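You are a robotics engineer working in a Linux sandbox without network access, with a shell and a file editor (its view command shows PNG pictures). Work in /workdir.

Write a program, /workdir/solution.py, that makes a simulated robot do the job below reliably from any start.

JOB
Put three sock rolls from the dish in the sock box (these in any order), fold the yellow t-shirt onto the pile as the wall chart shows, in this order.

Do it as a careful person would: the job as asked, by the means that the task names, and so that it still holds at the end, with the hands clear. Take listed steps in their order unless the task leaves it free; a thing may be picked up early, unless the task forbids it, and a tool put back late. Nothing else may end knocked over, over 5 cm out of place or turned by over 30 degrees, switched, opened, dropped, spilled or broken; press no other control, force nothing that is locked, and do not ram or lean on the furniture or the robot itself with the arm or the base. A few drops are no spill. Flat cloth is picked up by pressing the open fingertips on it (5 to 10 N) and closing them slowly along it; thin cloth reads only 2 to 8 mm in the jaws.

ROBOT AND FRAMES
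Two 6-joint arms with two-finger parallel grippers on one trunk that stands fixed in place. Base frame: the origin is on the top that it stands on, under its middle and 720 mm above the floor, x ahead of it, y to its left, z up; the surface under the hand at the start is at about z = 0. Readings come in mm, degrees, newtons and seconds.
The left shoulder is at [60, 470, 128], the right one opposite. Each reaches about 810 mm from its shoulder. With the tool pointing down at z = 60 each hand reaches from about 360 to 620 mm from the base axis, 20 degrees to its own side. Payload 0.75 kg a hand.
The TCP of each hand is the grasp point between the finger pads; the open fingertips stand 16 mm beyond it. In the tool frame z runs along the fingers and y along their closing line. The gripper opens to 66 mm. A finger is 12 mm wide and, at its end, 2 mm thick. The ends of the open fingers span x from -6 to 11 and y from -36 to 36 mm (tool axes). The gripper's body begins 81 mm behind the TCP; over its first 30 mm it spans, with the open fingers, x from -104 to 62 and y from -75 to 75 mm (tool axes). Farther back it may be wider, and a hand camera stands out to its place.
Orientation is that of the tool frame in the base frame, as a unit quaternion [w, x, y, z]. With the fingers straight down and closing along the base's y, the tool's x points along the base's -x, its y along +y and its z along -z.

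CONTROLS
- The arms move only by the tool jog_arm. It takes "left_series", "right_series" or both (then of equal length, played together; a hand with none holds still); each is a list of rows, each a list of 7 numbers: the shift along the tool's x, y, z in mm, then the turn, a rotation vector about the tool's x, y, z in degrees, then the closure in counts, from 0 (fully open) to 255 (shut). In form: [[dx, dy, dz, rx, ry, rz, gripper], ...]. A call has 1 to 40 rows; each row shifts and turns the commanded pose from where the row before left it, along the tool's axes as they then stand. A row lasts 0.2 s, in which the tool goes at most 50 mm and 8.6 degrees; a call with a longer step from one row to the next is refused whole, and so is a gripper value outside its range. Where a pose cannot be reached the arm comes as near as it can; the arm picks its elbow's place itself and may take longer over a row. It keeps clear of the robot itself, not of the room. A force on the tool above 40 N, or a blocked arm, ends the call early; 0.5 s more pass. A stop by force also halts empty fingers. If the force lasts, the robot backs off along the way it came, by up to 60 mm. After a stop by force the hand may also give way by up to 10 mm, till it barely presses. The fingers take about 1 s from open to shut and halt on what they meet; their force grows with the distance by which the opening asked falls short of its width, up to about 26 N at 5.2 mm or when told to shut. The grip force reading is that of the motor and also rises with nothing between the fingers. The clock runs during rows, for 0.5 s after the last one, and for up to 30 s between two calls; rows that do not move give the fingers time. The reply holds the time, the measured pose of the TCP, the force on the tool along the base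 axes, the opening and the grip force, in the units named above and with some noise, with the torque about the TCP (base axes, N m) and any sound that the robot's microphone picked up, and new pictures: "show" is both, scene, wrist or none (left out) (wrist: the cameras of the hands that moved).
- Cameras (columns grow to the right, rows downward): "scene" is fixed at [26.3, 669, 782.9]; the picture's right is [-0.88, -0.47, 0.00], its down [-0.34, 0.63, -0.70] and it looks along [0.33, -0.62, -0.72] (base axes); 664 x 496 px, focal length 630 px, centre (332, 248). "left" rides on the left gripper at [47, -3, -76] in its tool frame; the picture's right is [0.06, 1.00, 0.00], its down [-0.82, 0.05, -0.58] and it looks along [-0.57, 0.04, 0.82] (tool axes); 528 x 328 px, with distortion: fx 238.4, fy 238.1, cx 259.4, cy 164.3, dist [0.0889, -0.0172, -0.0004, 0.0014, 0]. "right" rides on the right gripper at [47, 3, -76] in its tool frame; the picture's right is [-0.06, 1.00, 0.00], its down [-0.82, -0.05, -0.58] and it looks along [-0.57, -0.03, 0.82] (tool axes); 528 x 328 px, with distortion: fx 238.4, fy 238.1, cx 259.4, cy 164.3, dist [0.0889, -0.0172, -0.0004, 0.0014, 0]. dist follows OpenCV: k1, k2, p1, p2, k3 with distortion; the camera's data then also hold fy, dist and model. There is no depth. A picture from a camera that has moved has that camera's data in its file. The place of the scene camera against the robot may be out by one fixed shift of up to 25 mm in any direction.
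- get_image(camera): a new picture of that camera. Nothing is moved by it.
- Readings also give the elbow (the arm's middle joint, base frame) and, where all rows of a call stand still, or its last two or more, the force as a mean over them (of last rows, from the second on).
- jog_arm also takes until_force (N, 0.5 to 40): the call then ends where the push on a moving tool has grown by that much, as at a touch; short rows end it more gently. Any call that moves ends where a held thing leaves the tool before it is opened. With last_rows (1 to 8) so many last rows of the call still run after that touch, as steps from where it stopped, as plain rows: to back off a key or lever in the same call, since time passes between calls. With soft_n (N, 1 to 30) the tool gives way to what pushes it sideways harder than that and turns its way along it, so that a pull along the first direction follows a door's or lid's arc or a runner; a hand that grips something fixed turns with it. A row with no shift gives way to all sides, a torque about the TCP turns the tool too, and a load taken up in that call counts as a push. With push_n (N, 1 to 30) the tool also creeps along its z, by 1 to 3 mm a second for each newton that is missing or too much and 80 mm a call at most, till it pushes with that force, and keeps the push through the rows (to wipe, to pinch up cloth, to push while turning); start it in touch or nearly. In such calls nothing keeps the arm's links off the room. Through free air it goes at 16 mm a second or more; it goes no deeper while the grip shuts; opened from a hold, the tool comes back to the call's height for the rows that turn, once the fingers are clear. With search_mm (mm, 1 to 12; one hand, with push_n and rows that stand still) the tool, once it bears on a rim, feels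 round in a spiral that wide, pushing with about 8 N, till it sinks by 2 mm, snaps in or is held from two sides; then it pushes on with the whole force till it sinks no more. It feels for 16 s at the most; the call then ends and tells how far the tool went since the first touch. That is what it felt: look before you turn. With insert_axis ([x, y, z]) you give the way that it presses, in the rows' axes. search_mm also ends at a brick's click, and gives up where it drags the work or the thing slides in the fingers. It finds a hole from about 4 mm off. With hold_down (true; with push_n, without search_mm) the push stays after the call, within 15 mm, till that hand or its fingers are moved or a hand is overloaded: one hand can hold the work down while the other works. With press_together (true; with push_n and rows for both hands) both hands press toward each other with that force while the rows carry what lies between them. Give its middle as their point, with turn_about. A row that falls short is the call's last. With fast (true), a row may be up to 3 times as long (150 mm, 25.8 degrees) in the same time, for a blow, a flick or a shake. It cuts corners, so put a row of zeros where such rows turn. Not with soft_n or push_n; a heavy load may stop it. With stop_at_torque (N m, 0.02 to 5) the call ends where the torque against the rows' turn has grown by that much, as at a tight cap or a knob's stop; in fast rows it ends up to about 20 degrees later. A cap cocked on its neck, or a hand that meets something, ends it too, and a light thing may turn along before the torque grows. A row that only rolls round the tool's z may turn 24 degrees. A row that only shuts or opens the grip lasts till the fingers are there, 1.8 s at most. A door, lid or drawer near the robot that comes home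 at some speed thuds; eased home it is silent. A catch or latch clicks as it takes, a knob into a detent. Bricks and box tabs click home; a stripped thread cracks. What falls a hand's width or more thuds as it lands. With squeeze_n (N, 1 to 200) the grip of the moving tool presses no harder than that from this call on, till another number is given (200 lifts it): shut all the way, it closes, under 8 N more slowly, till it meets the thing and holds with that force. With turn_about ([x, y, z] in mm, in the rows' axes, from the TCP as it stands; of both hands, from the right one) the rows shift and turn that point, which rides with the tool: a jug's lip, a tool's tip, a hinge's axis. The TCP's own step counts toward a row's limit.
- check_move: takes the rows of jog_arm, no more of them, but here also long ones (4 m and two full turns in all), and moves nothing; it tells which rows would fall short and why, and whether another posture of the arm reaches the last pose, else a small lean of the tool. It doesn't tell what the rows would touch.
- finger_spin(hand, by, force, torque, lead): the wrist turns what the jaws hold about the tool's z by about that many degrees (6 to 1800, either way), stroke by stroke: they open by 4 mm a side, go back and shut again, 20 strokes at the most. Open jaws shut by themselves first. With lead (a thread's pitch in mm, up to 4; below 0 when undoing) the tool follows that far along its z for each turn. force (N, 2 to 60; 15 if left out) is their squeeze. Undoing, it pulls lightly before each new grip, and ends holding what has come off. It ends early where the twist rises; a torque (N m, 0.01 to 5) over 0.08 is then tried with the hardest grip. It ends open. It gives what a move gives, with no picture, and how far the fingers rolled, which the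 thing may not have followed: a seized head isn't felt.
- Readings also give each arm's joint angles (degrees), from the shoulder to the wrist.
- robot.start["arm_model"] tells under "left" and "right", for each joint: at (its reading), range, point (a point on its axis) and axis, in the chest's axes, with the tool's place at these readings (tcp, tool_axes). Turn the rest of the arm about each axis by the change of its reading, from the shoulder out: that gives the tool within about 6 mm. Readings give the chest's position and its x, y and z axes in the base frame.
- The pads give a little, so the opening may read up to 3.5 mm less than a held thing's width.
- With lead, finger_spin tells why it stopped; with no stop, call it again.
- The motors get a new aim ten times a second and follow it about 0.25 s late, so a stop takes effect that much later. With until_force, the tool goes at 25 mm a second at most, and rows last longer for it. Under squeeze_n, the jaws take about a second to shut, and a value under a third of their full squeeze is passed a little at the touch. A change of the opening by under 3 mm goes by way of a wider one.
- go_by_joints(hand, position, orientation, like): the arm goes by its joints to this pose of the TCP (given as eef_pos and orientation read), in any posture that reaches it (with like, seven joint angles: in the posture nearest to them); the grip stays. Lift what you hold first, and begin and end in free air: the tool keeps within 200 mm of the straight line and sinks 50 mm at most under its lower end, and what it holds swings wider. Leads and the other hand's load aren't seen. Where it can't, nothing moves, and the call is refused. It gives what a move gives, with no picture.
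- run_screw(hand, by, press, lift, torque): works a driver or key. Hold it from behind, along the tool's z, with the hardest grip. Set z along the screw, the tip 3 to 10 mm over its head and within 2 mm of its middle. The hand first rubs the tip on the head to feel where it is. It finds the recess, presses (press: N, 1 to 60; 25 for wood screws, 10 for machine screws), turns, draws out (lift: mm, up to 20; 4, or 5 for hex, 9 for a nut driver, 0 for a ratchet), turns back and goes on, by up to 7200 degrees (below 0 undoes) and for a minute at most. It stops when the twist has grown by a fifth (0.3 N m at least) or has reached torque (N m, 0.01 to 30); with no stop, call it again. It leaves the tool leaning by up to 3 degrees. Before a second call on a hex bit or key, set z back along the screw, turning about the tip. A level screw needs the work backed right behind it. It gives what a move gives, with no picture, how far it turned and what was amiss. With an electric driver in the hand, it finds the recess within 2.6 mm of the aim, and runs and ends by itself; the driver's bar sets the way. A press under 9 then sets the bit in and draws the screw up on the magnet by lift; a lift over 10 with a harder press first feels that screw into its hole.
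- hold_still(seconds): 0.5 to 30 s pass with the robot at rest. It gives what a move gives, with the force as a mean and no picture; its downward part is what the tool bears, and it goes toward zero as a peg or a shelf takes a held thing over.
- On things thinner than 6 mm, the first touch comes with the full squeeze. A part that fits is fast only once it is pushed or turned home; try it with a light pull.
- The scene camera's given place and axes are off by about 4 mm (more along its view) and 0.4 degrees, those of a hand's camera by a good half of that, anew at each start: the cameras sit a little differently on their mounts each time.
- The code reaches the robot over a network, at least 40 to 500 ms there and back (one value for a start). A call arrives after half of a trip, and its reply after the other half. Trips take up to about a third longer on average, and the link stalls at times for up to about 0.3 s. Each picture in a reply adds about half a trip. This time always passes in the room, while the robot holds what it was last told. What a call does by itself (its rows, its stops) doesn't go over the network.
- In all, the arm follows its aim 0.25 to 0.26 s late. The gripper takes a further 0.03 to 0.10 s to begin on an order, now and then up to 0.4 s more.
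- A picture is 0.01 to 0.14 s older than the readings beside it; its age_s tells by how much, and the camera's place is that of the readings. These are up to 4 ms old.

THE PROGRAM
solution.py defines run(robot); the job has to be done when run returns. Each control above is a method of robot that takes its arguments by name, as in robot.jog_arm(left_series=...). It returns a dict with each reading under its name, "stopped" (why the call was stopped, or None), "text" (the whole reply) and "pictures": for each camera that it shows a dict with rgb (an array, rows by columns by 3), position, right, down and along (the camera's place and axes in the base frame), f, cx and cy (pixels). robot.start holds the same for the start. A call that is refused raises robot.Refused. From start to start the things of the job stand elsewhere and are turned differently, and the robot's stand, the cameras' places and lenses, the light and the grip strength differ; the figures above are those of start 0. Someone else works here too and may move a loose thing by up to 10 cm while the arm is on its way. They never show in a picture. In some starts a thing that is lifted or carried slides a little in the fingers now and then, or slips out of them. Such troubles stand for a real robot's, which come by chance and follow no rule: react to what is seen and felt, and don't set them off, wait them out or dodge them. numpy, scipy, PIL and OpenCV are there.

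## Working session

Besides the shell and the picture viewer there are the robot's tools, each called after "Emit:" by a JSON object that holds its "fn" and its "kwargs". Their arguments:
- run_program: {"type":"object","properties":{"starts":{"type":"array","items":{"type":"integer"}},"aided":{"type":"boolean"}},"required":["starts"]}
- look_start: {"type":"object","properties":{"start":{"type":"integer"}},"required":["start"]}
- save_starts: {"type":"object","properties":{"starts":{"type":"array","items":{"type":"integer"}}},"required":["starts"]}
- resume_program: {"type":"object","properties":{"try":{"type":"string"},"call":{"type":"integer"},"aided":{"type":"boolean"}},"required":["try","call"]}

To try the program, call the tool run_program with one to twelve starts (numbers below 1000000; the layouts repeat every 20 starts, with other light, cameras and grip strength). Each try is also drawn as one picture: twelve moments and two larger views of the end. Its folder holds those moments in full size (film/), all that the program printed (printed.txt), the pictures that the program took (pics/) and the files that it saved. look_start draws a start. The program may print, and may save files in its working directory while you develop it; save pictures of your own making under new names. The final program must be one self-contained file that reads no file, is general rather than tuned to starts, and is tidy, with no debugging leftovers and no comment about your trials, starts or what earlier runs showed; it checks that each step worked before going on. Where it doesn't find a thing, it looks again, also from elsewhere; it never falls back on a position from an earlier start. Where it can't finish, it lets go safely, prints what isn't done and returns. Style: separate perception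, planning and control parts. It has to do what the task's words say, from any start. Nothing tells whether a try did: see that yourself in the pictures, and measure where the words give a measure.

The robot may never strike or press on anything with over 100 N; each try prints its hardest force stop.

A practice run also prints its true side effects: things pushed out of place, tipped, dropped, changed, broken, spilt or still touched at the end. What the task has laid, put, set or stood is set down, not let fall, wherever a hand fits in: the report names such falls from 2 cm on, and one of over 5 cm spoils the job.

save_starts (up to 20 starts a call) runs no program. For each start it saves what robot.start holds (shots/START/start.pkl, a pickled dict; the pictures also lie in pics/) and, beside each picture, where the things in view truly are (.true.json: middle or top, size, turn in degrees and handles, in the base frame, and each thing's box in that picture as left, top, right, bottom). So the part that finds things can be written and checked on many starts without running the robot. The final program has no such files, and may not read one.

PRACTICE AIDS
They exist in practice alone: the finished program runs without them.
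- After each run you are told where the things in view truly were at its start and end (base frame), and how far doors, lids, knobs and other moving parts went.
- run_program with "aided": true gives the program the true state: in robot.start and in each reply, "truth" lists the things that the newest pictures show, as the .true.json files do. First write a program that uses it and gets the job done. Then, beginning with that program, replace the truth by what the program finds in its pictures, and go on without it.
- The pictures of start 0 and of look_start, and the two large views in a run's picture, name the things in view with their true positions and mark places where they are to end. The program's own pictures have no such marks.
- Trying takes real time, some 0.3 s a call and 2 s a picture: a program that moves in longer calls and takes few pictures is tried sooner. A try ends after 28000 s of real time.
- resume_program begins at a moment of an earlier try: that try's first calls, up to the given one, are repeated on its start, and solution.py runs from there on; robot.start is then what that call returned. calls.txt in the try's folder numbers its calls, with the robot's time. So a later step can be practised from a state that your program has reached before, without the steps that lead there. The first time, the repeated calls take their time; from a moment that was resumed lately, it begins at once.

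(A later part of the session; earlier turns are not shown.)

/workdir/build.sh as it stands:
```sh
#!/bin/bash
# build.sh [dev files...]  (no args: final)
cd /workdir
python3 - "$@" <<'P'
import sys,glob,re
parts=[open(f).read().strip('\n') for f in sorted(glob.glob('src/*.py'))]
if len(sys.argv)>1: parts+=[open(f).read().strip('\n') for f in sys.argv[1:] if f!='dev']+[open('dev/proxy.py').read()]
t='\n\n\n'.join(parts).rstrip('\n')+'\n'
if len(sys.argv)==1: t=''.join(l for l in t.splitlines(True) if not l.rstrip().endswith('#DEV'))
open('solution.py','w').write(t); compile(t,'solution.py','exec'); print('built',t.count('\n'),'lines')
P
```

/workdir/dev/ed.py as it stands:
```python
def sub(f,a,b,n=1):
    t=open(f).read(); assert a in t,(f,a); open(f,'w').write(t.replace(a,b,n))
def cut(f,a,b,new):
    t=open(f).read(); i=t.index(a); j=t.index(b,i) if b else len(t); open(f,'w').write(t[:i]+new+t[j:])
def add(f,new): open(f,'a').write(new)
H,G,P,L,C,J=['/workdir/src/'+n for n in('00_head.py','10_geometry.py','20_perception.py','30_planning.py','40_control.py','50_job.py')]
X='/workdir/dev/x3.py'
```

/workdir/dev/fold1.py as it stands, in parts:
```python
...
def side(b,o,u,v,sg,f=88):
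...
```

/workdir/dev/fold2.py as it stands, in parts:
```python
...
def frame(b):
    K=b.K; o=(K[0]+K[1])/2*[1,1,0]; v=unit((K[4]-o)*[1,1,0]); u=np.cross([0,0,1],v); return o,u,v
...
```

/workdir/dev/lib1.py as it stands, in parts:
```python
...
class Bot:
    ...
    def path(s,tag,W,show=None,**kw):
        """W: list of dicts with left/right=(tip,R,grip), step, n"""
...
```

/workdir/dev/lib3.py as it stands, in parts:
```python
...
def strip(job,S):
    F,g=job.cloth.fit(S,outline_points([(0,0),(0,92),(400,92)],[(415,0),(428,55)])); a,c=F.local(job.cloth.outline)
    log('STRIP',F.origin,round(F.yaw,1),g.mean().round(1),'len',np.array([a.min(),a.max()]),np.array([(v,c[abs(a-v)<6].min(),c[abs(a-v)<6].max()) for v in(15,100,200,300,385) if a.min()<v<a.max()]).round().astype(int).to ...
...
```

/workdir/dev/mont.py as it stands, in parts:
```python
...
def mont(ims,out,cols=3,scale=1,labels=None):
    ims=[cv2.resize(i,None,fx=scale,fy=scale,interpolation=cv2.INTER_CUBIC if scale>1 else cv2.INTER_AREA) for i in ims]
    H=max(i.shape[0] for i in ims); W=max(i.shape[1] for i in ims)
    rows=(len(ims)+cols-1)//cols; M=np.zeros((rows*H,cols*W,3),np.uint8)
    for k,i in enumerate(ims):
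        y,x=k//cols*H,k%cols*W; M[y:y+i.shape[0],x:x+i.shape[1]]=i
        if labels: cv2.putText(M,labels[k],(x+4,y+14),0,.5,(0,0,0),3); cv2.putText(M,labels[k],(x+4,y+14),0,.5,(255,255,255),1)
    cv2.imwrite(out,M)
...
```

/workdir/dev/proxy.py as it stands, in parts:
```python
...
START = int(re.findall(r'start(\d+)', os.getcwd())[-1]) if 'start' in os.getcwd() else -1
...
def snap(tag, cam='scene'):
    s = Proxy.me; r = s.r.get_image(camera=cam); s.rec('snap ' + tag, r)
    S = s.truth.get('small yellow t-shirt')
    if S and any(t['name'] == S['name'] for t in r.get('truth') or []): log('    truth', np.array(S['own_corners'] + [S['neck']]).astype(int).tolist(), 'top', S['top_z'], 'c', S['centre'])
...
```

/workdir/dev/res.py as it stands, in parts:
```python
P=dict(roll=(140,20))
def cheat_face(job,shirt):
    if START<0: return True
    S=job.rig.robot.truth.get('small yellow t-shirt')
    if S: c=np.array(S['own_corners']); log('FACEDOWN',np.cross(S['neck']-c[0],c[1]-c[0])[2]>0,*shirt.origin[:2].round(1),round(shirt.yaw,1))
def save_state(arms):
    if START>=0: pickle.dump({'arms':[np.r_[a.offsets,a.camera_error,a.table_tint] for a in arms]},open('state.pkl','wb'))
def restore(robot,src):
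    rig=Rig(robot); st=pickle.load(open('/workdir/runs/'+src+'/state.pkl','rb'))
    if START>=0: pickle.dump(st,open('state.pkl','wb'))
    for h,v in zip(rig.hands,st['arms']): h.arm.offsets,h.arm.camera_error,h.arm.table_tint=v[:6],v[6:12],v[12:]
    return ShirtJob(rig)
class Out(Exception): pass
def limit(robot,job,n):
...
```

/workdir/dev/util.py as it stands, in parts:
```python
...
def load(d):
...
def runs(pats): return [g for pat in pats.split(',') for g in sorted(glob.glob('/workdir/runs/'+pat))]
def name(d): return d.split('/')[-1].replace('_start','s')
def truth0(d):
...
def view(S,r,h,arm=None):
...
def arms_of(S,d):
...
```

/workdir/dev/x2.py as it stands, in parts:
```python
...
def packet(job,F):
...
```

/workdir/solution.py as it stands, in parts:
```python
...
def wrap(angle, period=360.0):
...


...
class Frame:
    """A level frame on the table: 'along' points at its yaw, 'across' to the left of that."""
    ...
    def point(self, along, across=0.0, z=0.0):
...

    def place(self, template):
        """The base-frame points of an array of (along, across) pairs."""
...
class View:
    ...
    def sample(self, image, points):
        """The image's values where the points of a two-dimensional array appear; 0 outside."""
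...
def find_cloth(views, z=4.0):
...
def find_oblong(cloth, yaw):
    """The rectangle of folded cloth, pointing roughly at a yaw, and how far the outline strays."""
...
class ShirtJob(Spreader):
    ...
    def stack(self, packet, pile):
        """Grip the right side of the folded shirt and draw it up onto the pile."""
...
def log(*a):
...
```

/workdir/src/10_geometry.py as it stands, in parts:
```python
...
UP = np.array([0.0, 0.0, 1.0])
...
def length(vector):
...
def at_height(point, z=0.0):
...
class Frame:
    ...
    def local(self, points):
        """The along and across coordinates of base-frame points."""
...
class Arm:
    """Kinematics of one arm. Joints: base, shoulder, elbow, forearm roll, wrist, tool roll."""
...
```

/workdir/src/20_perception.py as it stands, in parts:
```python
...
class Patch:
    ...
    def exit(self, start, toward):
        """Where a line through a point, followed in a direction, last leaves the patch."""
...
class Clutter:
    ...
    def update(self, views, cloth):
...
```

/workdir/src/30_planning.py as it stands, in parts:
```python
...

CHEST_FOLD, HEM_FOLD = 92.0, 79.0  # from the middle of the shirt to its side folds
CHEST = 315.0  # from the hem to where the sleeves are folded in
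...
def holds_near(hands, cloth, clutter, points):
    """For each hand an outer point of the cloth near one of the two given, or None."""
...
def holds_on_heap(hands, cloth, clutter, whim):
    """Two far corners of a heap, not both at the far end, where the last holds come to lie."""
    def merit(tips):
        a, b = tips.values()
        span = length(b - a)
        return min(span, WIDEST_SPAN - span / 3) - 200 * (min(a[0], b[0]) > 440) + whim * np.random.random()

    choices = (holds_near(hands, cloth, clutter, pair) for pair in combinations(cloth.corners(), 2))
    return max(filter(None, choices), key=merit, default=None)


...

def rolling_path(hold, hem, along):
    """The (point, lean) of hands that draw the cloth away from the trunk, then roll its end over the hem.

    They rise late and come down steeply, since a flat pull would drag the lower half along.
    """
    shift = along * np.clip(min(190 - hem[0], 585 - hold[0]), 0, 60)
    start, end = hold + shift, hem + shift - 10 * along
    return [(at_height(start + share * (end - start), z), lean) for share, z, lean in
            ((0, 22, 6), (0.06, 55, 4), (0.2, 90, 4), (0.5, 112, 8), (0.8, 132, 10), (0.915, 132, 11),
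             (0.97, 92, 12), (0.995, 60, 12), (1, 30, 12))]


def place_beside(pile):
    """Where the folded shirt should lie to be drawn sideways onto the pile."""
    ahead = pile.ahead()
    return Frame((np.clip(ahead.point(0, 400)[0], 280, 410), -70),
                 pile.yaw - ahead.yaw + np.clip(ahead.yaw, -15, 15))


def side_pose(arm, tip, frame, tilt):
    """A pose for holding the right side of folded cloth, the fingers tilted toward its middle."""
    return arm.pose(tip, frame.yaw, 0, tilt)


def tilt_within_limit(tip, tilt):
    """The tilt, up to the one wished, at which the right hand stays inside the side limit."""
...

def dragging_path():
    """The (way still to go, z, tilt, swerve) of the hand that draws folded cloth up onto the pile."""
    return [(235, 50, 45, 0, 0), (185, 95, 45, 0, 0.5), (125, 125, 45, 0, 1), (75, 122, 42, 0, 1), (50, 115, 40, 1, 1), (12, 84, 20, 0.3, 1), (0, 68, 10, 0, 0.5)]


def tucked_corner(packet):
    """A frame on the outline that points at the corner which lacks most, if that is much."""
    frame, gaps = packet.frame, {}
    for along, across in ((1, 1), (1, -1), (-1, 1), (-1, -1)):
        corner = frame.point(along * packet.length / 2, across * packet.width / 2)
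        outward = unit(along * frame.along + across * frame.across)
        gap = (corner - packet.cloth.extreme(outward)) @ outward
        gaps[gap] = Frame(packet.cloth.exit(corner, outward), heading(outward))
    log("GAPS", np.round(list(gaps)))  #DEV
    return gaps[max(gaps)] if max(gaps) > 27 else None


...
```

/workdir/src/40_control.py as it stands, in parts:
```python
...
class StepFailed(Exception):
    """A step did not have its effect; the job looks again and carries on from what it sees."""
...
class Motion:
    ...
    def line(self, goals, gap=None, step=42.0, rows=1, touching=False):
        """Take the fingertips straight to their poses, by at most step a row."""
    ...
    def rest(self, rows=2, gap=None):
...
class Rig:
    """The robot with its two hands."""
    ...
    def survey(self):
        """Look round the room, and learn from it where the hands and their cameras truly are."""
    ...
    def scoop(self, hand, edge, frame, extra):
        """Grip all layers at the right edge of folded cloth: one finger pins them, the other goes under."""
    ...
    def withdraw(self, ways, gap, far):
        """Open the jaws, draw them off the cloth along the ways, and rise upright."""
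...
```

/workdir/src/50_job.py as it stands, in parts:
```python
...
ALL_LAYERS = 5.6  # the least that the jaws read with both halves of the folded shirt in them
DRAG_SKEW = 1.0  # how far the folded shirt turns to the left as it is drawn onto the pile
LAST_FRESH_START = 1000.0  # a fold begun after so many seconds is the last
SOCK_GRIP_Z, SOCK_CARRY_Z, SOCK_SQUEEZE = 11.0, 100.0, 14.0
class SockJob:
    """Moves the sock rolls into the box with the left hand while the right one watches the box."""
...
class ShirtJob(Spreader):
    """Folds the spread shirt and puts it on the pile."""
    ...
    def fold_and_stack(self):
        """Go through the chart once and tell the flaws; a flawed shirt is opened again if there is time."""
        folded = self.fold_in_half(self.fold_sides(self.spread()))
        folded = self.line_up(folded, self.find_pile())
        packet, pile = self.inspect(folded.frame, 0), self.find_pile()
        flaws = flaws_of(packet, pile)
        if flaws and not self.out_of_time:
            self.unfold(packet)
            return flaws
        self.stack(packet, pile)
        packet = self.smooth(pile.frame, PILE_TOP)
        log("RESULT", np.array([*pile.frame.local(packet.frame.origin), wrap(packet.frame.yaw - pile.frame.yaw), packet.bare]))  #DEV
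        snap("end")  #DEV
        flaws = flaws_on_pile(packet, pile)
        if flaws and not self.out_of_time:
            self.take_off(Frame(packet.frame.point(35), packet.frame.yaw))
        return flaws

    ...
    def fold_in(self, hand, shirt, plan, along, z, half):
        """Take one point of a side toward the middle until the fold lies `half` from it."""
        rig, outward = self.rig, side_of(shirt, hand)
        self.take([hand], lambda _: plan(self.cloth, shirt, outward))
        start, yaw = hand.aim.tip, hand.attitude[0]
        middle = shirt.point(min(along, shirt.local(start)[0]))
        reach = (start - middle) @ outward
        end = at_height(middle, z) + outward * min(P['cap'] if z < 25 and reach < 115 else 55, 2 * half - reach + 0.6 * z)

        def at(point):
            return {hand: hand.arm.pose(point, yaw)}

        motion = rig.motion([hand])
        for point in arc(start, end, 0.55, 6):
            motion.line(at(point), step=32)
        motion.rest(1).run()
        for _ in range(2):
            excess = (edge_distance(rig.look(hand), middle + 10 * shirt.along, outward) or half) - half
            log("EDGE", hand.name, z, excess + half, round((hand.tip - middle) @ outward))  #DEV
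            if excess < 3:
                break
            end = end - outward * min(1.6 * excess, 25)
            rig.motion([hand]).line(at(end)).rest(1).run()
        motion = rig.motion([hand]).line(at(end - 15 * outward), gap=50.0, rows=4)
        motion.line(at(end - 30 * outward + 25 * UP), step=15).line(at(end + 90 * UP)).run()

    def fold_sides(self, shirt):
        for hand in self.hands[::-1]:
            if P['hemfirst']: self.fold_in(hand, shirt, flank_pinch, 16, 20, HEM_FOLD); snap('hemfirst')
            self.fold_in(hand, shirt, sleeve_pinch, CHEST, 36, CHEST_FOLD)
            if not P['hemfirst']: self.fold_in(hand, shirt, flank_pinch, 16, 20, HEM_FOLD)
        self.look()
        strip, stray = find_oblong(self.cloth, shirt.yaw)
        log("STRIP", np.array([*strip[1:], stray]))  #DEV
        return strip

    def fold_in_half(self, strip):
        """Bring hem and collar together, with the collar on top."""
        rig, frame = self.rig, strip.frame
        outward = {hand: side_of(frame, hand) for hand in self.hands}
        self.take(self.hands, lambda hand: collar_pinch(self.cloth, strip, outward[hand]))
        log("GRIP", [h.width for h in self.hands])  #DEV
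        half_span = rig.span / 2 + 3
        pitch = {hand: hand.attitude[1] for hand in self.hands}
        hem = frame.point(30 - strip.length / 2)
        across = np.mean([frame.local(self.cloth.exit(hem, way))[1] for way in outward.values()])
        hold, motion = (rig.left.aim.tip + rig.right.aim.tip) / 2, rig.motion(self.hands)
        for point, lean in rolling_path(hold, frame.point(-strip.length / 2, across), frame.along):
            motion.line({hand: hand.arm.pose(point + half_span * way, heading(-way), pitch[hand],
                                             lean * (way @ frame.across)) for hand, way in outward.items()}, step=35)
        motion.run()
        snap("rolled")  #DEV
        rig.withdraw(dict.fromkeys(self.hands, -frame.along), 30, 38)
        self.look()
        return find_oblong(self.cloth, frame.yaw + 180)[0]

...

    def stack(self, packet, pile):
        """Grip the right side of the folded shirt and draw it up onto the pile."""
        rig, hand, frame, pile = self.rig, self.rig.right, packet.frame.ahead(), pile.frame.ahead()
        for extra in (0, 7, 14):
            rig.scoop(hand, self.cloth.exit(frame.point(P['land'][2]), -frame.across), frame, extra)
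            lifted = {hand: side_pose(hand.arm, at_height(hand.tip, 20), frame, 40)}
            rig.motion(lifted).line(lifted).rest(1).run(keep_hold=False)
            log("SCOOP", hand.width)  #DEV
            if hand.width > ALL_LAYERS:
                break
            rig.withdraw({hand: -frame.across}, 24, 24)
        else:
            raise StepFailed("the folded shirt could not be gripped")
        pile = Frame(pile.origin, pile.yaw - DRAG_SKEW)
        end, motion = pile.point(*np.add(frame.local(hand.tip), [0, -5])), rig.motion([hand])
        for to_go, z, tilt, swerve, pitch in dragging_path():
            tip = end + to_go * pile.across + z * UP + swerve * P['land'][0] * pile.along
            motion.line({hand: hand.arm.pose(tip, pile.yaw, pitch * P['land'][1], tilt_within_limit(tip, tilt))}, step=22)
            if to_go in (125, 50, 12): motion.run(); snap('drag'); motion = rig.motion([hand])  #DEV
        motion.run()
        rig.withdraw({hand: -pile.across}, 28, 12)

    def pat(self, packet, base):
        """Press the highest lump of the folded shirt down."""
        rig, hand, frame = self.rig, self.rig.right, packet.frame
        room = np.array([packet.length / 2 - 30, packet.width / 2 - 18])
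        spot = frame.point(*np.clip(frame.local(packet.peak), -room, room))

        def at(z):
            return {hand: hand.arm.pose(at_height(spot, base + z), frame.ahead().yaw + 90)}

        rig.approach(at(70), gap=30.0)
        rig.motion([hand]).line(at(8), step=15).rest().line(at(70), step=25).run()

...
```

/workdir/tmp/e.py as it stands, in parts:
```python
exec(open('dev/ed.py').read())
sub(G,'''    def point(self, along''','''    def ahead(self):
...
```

View /workdir/tmp/m.png

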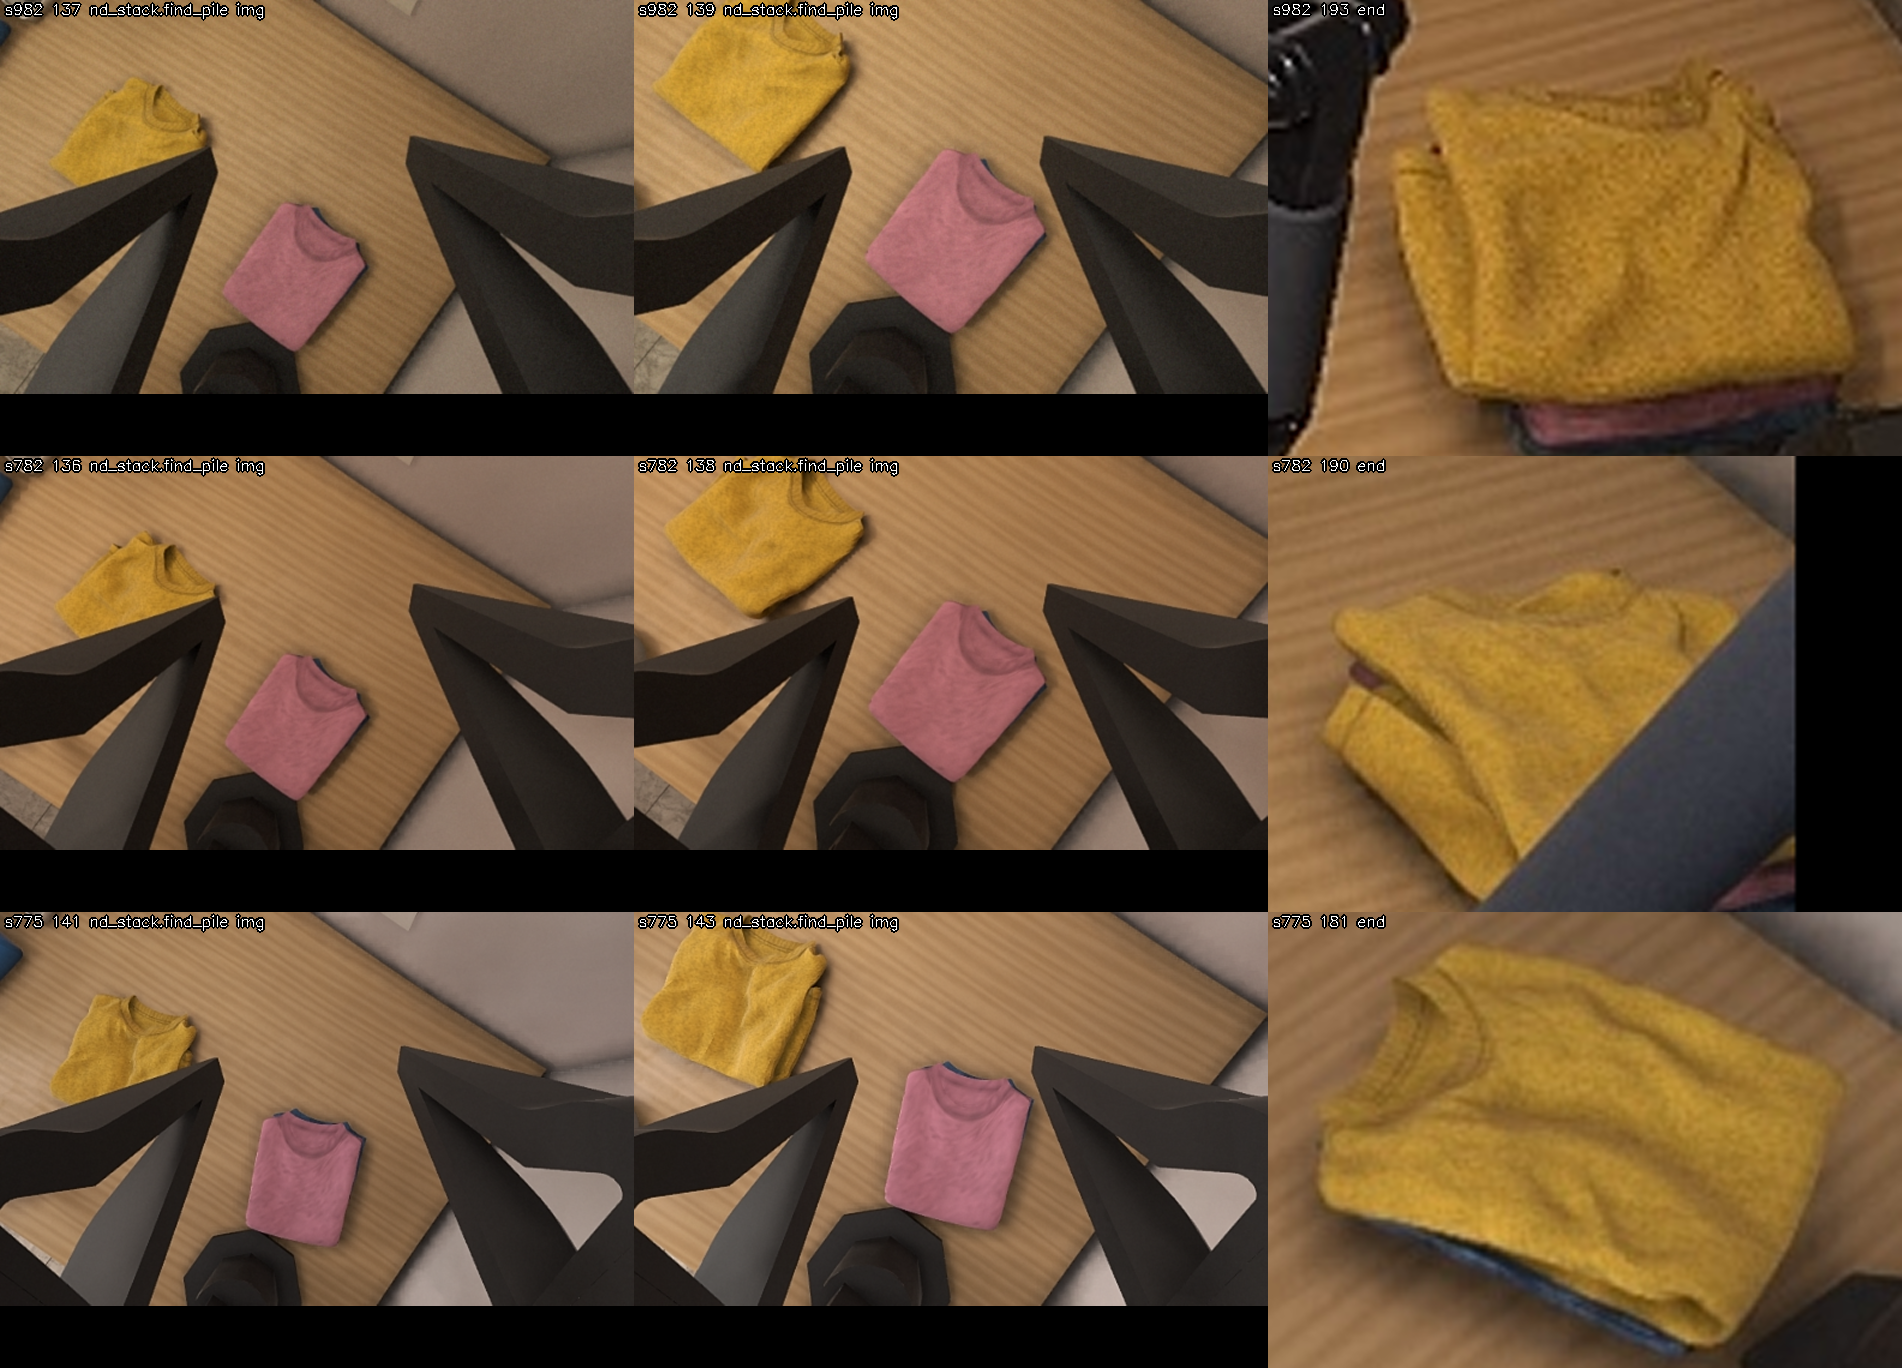

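```bash
cd /workdir && python3 - <<'E'
import sys; sys.path.insert(0,'dev')
from util import *
for s in range(20):
    p=[t for t in truth0('start%d'%s) if 'pink' in t['name']][0]; print(s,p['centre'][:2],p['yaw']+90,end=' | ')
E
```

```text
0 [382.0, -460.0] -12.0 | 1 [399.0, -445.0] 18.0 | 2 [282.0, -434.0] -3.0 | 3 [420.0, -439.0] -5.0 | 4 [357.0, -435.0] -14.0 | 5 [374.0, -440.0] -1.0 | 6 [431.0, -452.0] 7.0 | 7 [382.0, -448.0] -12.0 | 8 [397.0, -453.0] -23.0 | 9 [383.0, -457.0] -16.0 | 10 [352.0, -449.0] 19.0 | 11 [301.0, -461.0] 14.0 | 12 [369.0, -439.0] -17.0 | 13 [432.0, -445.0] 1.0 | 14 [402.0, -434.0] -31.0 | 15 [295.0, -441.0] 22.0 | 16 [387.0, -443.0] 10.0 | 17 [410.0, -452.0] -15.0 | 18 [440.0, -449.0] -4.0 | 19 [405.0, -439.0] 19.0 | 
```

```bash
cd /workdir && cat > dev/spin.py <<'E'
"""spin.py runs: strip, packet before and after the spin, from the overview"""
import sys; sys.path.insert(0,'/workdir/dev')
from util import *; from mont import mont
import solution as S
S.log=lambda *a:0
def rect(vs,F,z,h=135,w=125):
    sp=np.stack(np.meshgrid(np.arange(h,-h,-1.),np.arange(w,-w,-1.),indexing='ij'),-1)
    im=np.mean([v.sample(v.rgb[...,::-1],F.place(sp)+z*S.UP) for v in vs],0); im=im*170/np.median(im[90:190,80:170,1]); im=np.clip(im,0,255).astype(np.uint8)
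    cv2.rectangle(im,(w-94,h-114),(w+94,h+114),(255,255,255),1); return im
ims=[];lab=[]
for d in runs(sys.argv[1]):
    L=load(d); A=arms_of(S,d); n0=[r['n'] for r in L if 'fold_in_half' in r['tag']]
    if not n0: continue
    K=[i for i,r in enumerate(L) if r['tag']=='snap look']; k0=[k for k in K if k<n0[-1]][-1]; K=[k for k in K if k>n0[-1]][:2]
    if len(K)<2: continue
    V=lambda k:[view(S,L[k-2],'left',A['left']),view(S,L[k-1],'right',A['right'])]
    b,_=S.find_oblong(S.find_cloth(V(k0)),0); ims.append(rect(V(k0),S.Frame(b.frame.point(-150),b.frame.yaw+180),6)); lab.append(name(d)[3:])
    y=[]
    for k,a in zip(K,(180,0)):
        b,_=S.find_oblong(S.find_cloth(V(k)),a); ims.append(rect(V(k),b.frame,15)); y.append(b.frame.yaw); lab.append('%.0f'%b.frame.yaw)
    g=float(re.findall(r'^pile \[.*?\] (\S+)',open(d+'/log.txt').read(),re.M)[0]); lab[-1]+=' CCW' if S.wrap(np.clip(g,-15,15)-y[0])>0 else ' CW'
mont(ims,'/workdir/tmp/m.png',9,0.85,lab)
E
python3 dev/spin.py '022_*,023_start802,023_start979,023_start914,023_start982'
```

```text
(no output)
```

View /workdir/tmp/m.png

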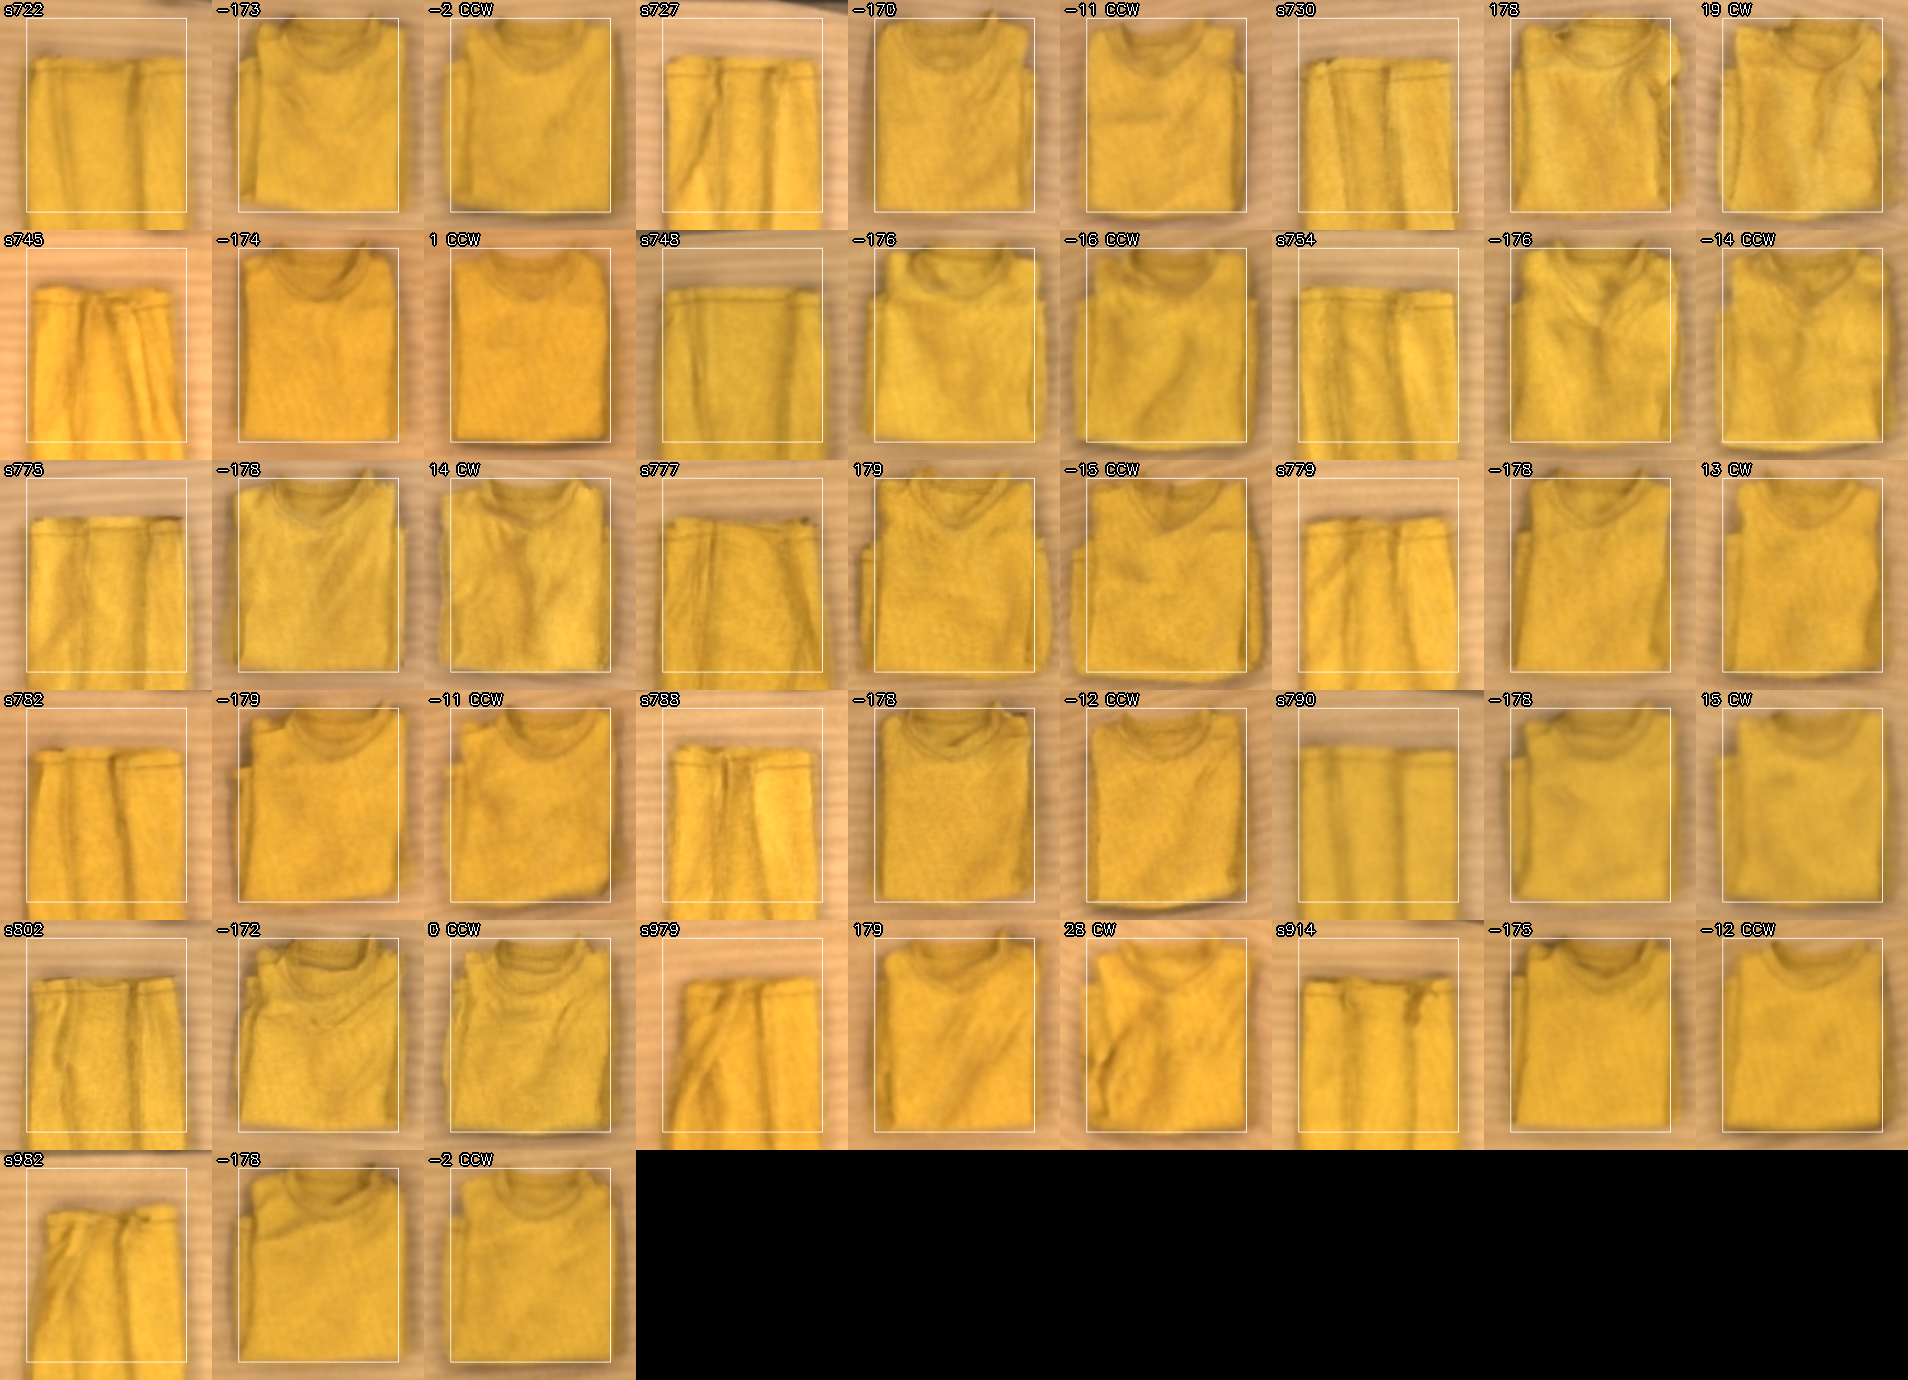

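```bash
cd /workdir && cp -r src tmp/src_v7 && python3 - <<'E'
exec(open('dev/ed.py').read())
sub(J,"DRAG_SKEW = 1.0  # how far the folded shirt turns to the left as it is drawn onto the pile\n","")
sub(J,"min(P['cap'] if z < 25 and reach < 115 else 55, 2 * half - reach + 0.6 * z)","folded_reach(reach, half, z)")
sub(J,"""            if P['hemfirst']: self.fold_in(hand, shirt, flank_pinch, 16, 20, HEM_FOLD); snap('hemfirst')
""","")
sub(J,"if not P['hemfirst']: self.fold_in","self.fold_in")
sub(J,"frame.point(-strip.length / 2, across)","frame.point(-strip.length / 2, across - 5)")
sub(L,"CHEST_FOLD, HEM_FOLD = 92.0, 79.0","CHEST_FOLD, HEM_FOLD = 92.0, 77.0")
sub(L,"def rolling_path(",'''def folded_reach(reach, half, z):
    """How far from the middle to set down a hold, at a height, for a fold `half` from the middle."""
    rolled_in = reach < 115  # the sleeve's fold has taken the edge along, and hides how much cloth there is
    return min(36 if rolled_in else 55, 2 * half - reach + 0.6 * z)


def rolling_path(''')
cut(L,"def place_beside","def side_pose",'''def place_beside(pile):
    """Where the folded shirt should lie to be drawn sideways onto the pile."""
    ahead = pile.ahead()
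    return Frame((np.clip(ahead.point(-4 * P['grip'], 400)[0], 270, 410), -70),
                 pile.yaw - ahead.yaw + np.clip(ahead.yaw, -15, 15))


''')
cut(L,"def dragging_path","def tucked_corner",'''def dragging_path(pile, hold):
    """The (point, tilt) of the hand that draws folded cloth onto the pile by a hold on its right side.

    It comes along the line through the cloth's middle and the hold, so that the cloth does not swing round.
    """
    off_the_arm = np.clip(240 - length(pile.origin - at_height(Arm(-1).shoulder)), 0, 6)
    end = pile.point(hold[0] + off_the_arm, hold[1] - 3)
    back = pile.across - pile.along * (hold[0] + 2) / 100
    return [(end + to_go * back + z * UP, tilt) for to_go, z, tilt in P['path']]


''')
cut(J,"    def stack(self","    def pat(",'''    def grip_side(self, frame):
        """Take all layers of the folded shirt at its right side, near enough to carry the soft shoulder."""
        rig, hand = self.rig, self.rig.right
        for extra in (0, 7, 14):
            with suppress(StepFailed):
                rig.scoop(hand, self.cloth.exit(frame.point(P['grip']), -frame.across), frame, extra)
                lifted = {hand: side_pose(hand.arm, at_height(hand.tip, 20), frame, 40)}
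                rig.motion(lifted).line(lifted).rest(1).run(keep_hold=False)
                log("SCOOP", hand.width, np.array(frame.local(hand.tip)))  #DEV
                if hand.width > ALL_LAYERS:
                    return
            rig.withdraw({hand: -frame.across}, 24, 24)
        raise StepFailed("the folded shirt could not be gripped")

    def stack(self, packet, pile):
        """Draw the folded shirt up onto the pile."""
        rig, hand, frame, pile = self.rig, self.rig.right, packet.frame.ahead(), pile.frame.ahead()
        self.grip_side(frame)
        motion = rig.motion([hand])
        for tip, tilt in dragging_path(pile, frame.local(hand.tip)):
            motion.line({hand: side_pose(hand.arm, tip, pile, tilt_within_limit(tip, tilt))}, step=22)
        motion.run()
        rig.withdraw({hand: -pile.across}, 28, 12)

''')
sub(L,"200 * (min(a[0], b[0]) > 440)","200 * (min(a[0], b[0]) > far)")
sub(L,"""    choices = (holds_near(hands, cloth, clutter, pair)""","""    far = max(440, cloth.outline[:, 0].min() + 30)
    choices = (holds_near(hands, cloth, clutter, pair)""")
E
cat > dev/x11.py <<'E'
PATHS={'A':[(235,50,45),(185,95,45),(125,125,45),(55,115,40),(12,84,20),(0,68,10)],
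       'B':[(235,55,45),(190,100,45),(140,125,45),(95,114,45),(45,94,35),(10,78,20),(0,68,10)]}
def run(robot):
    k=abs(START)//20; g,p=[(6,'A'),(14,'A'),(22,'A'),(14,'B')][k%4]; P.update(grip=g,path=PATHS[p]); log('P',0,g,p)
    rig=Rig(robot); rig.survey(); job=ShirtJob(rig); job.out_of_time=True
    if START>=0: limit(robot,job,9)
    try:
        if START>=0: SockJob(rig).run()
        job.run()
    except (StepFailed,Out) as t: print(t)
E
./build.sh dev/res.py dev/x11.py && python3 dev/fake.py 2>&1 | tail -5 | cut -c1-200
```

```text
built 1866 lines
1 piled sim 421.00000000000006 cpu 5.712202310562134
it is off the pile's edges
2 piled sim 344.0 cpu 4.078816175460815
it is off the pile's edges
3 piled sim 436.5999999999999 cpu 5.523539066314697
```

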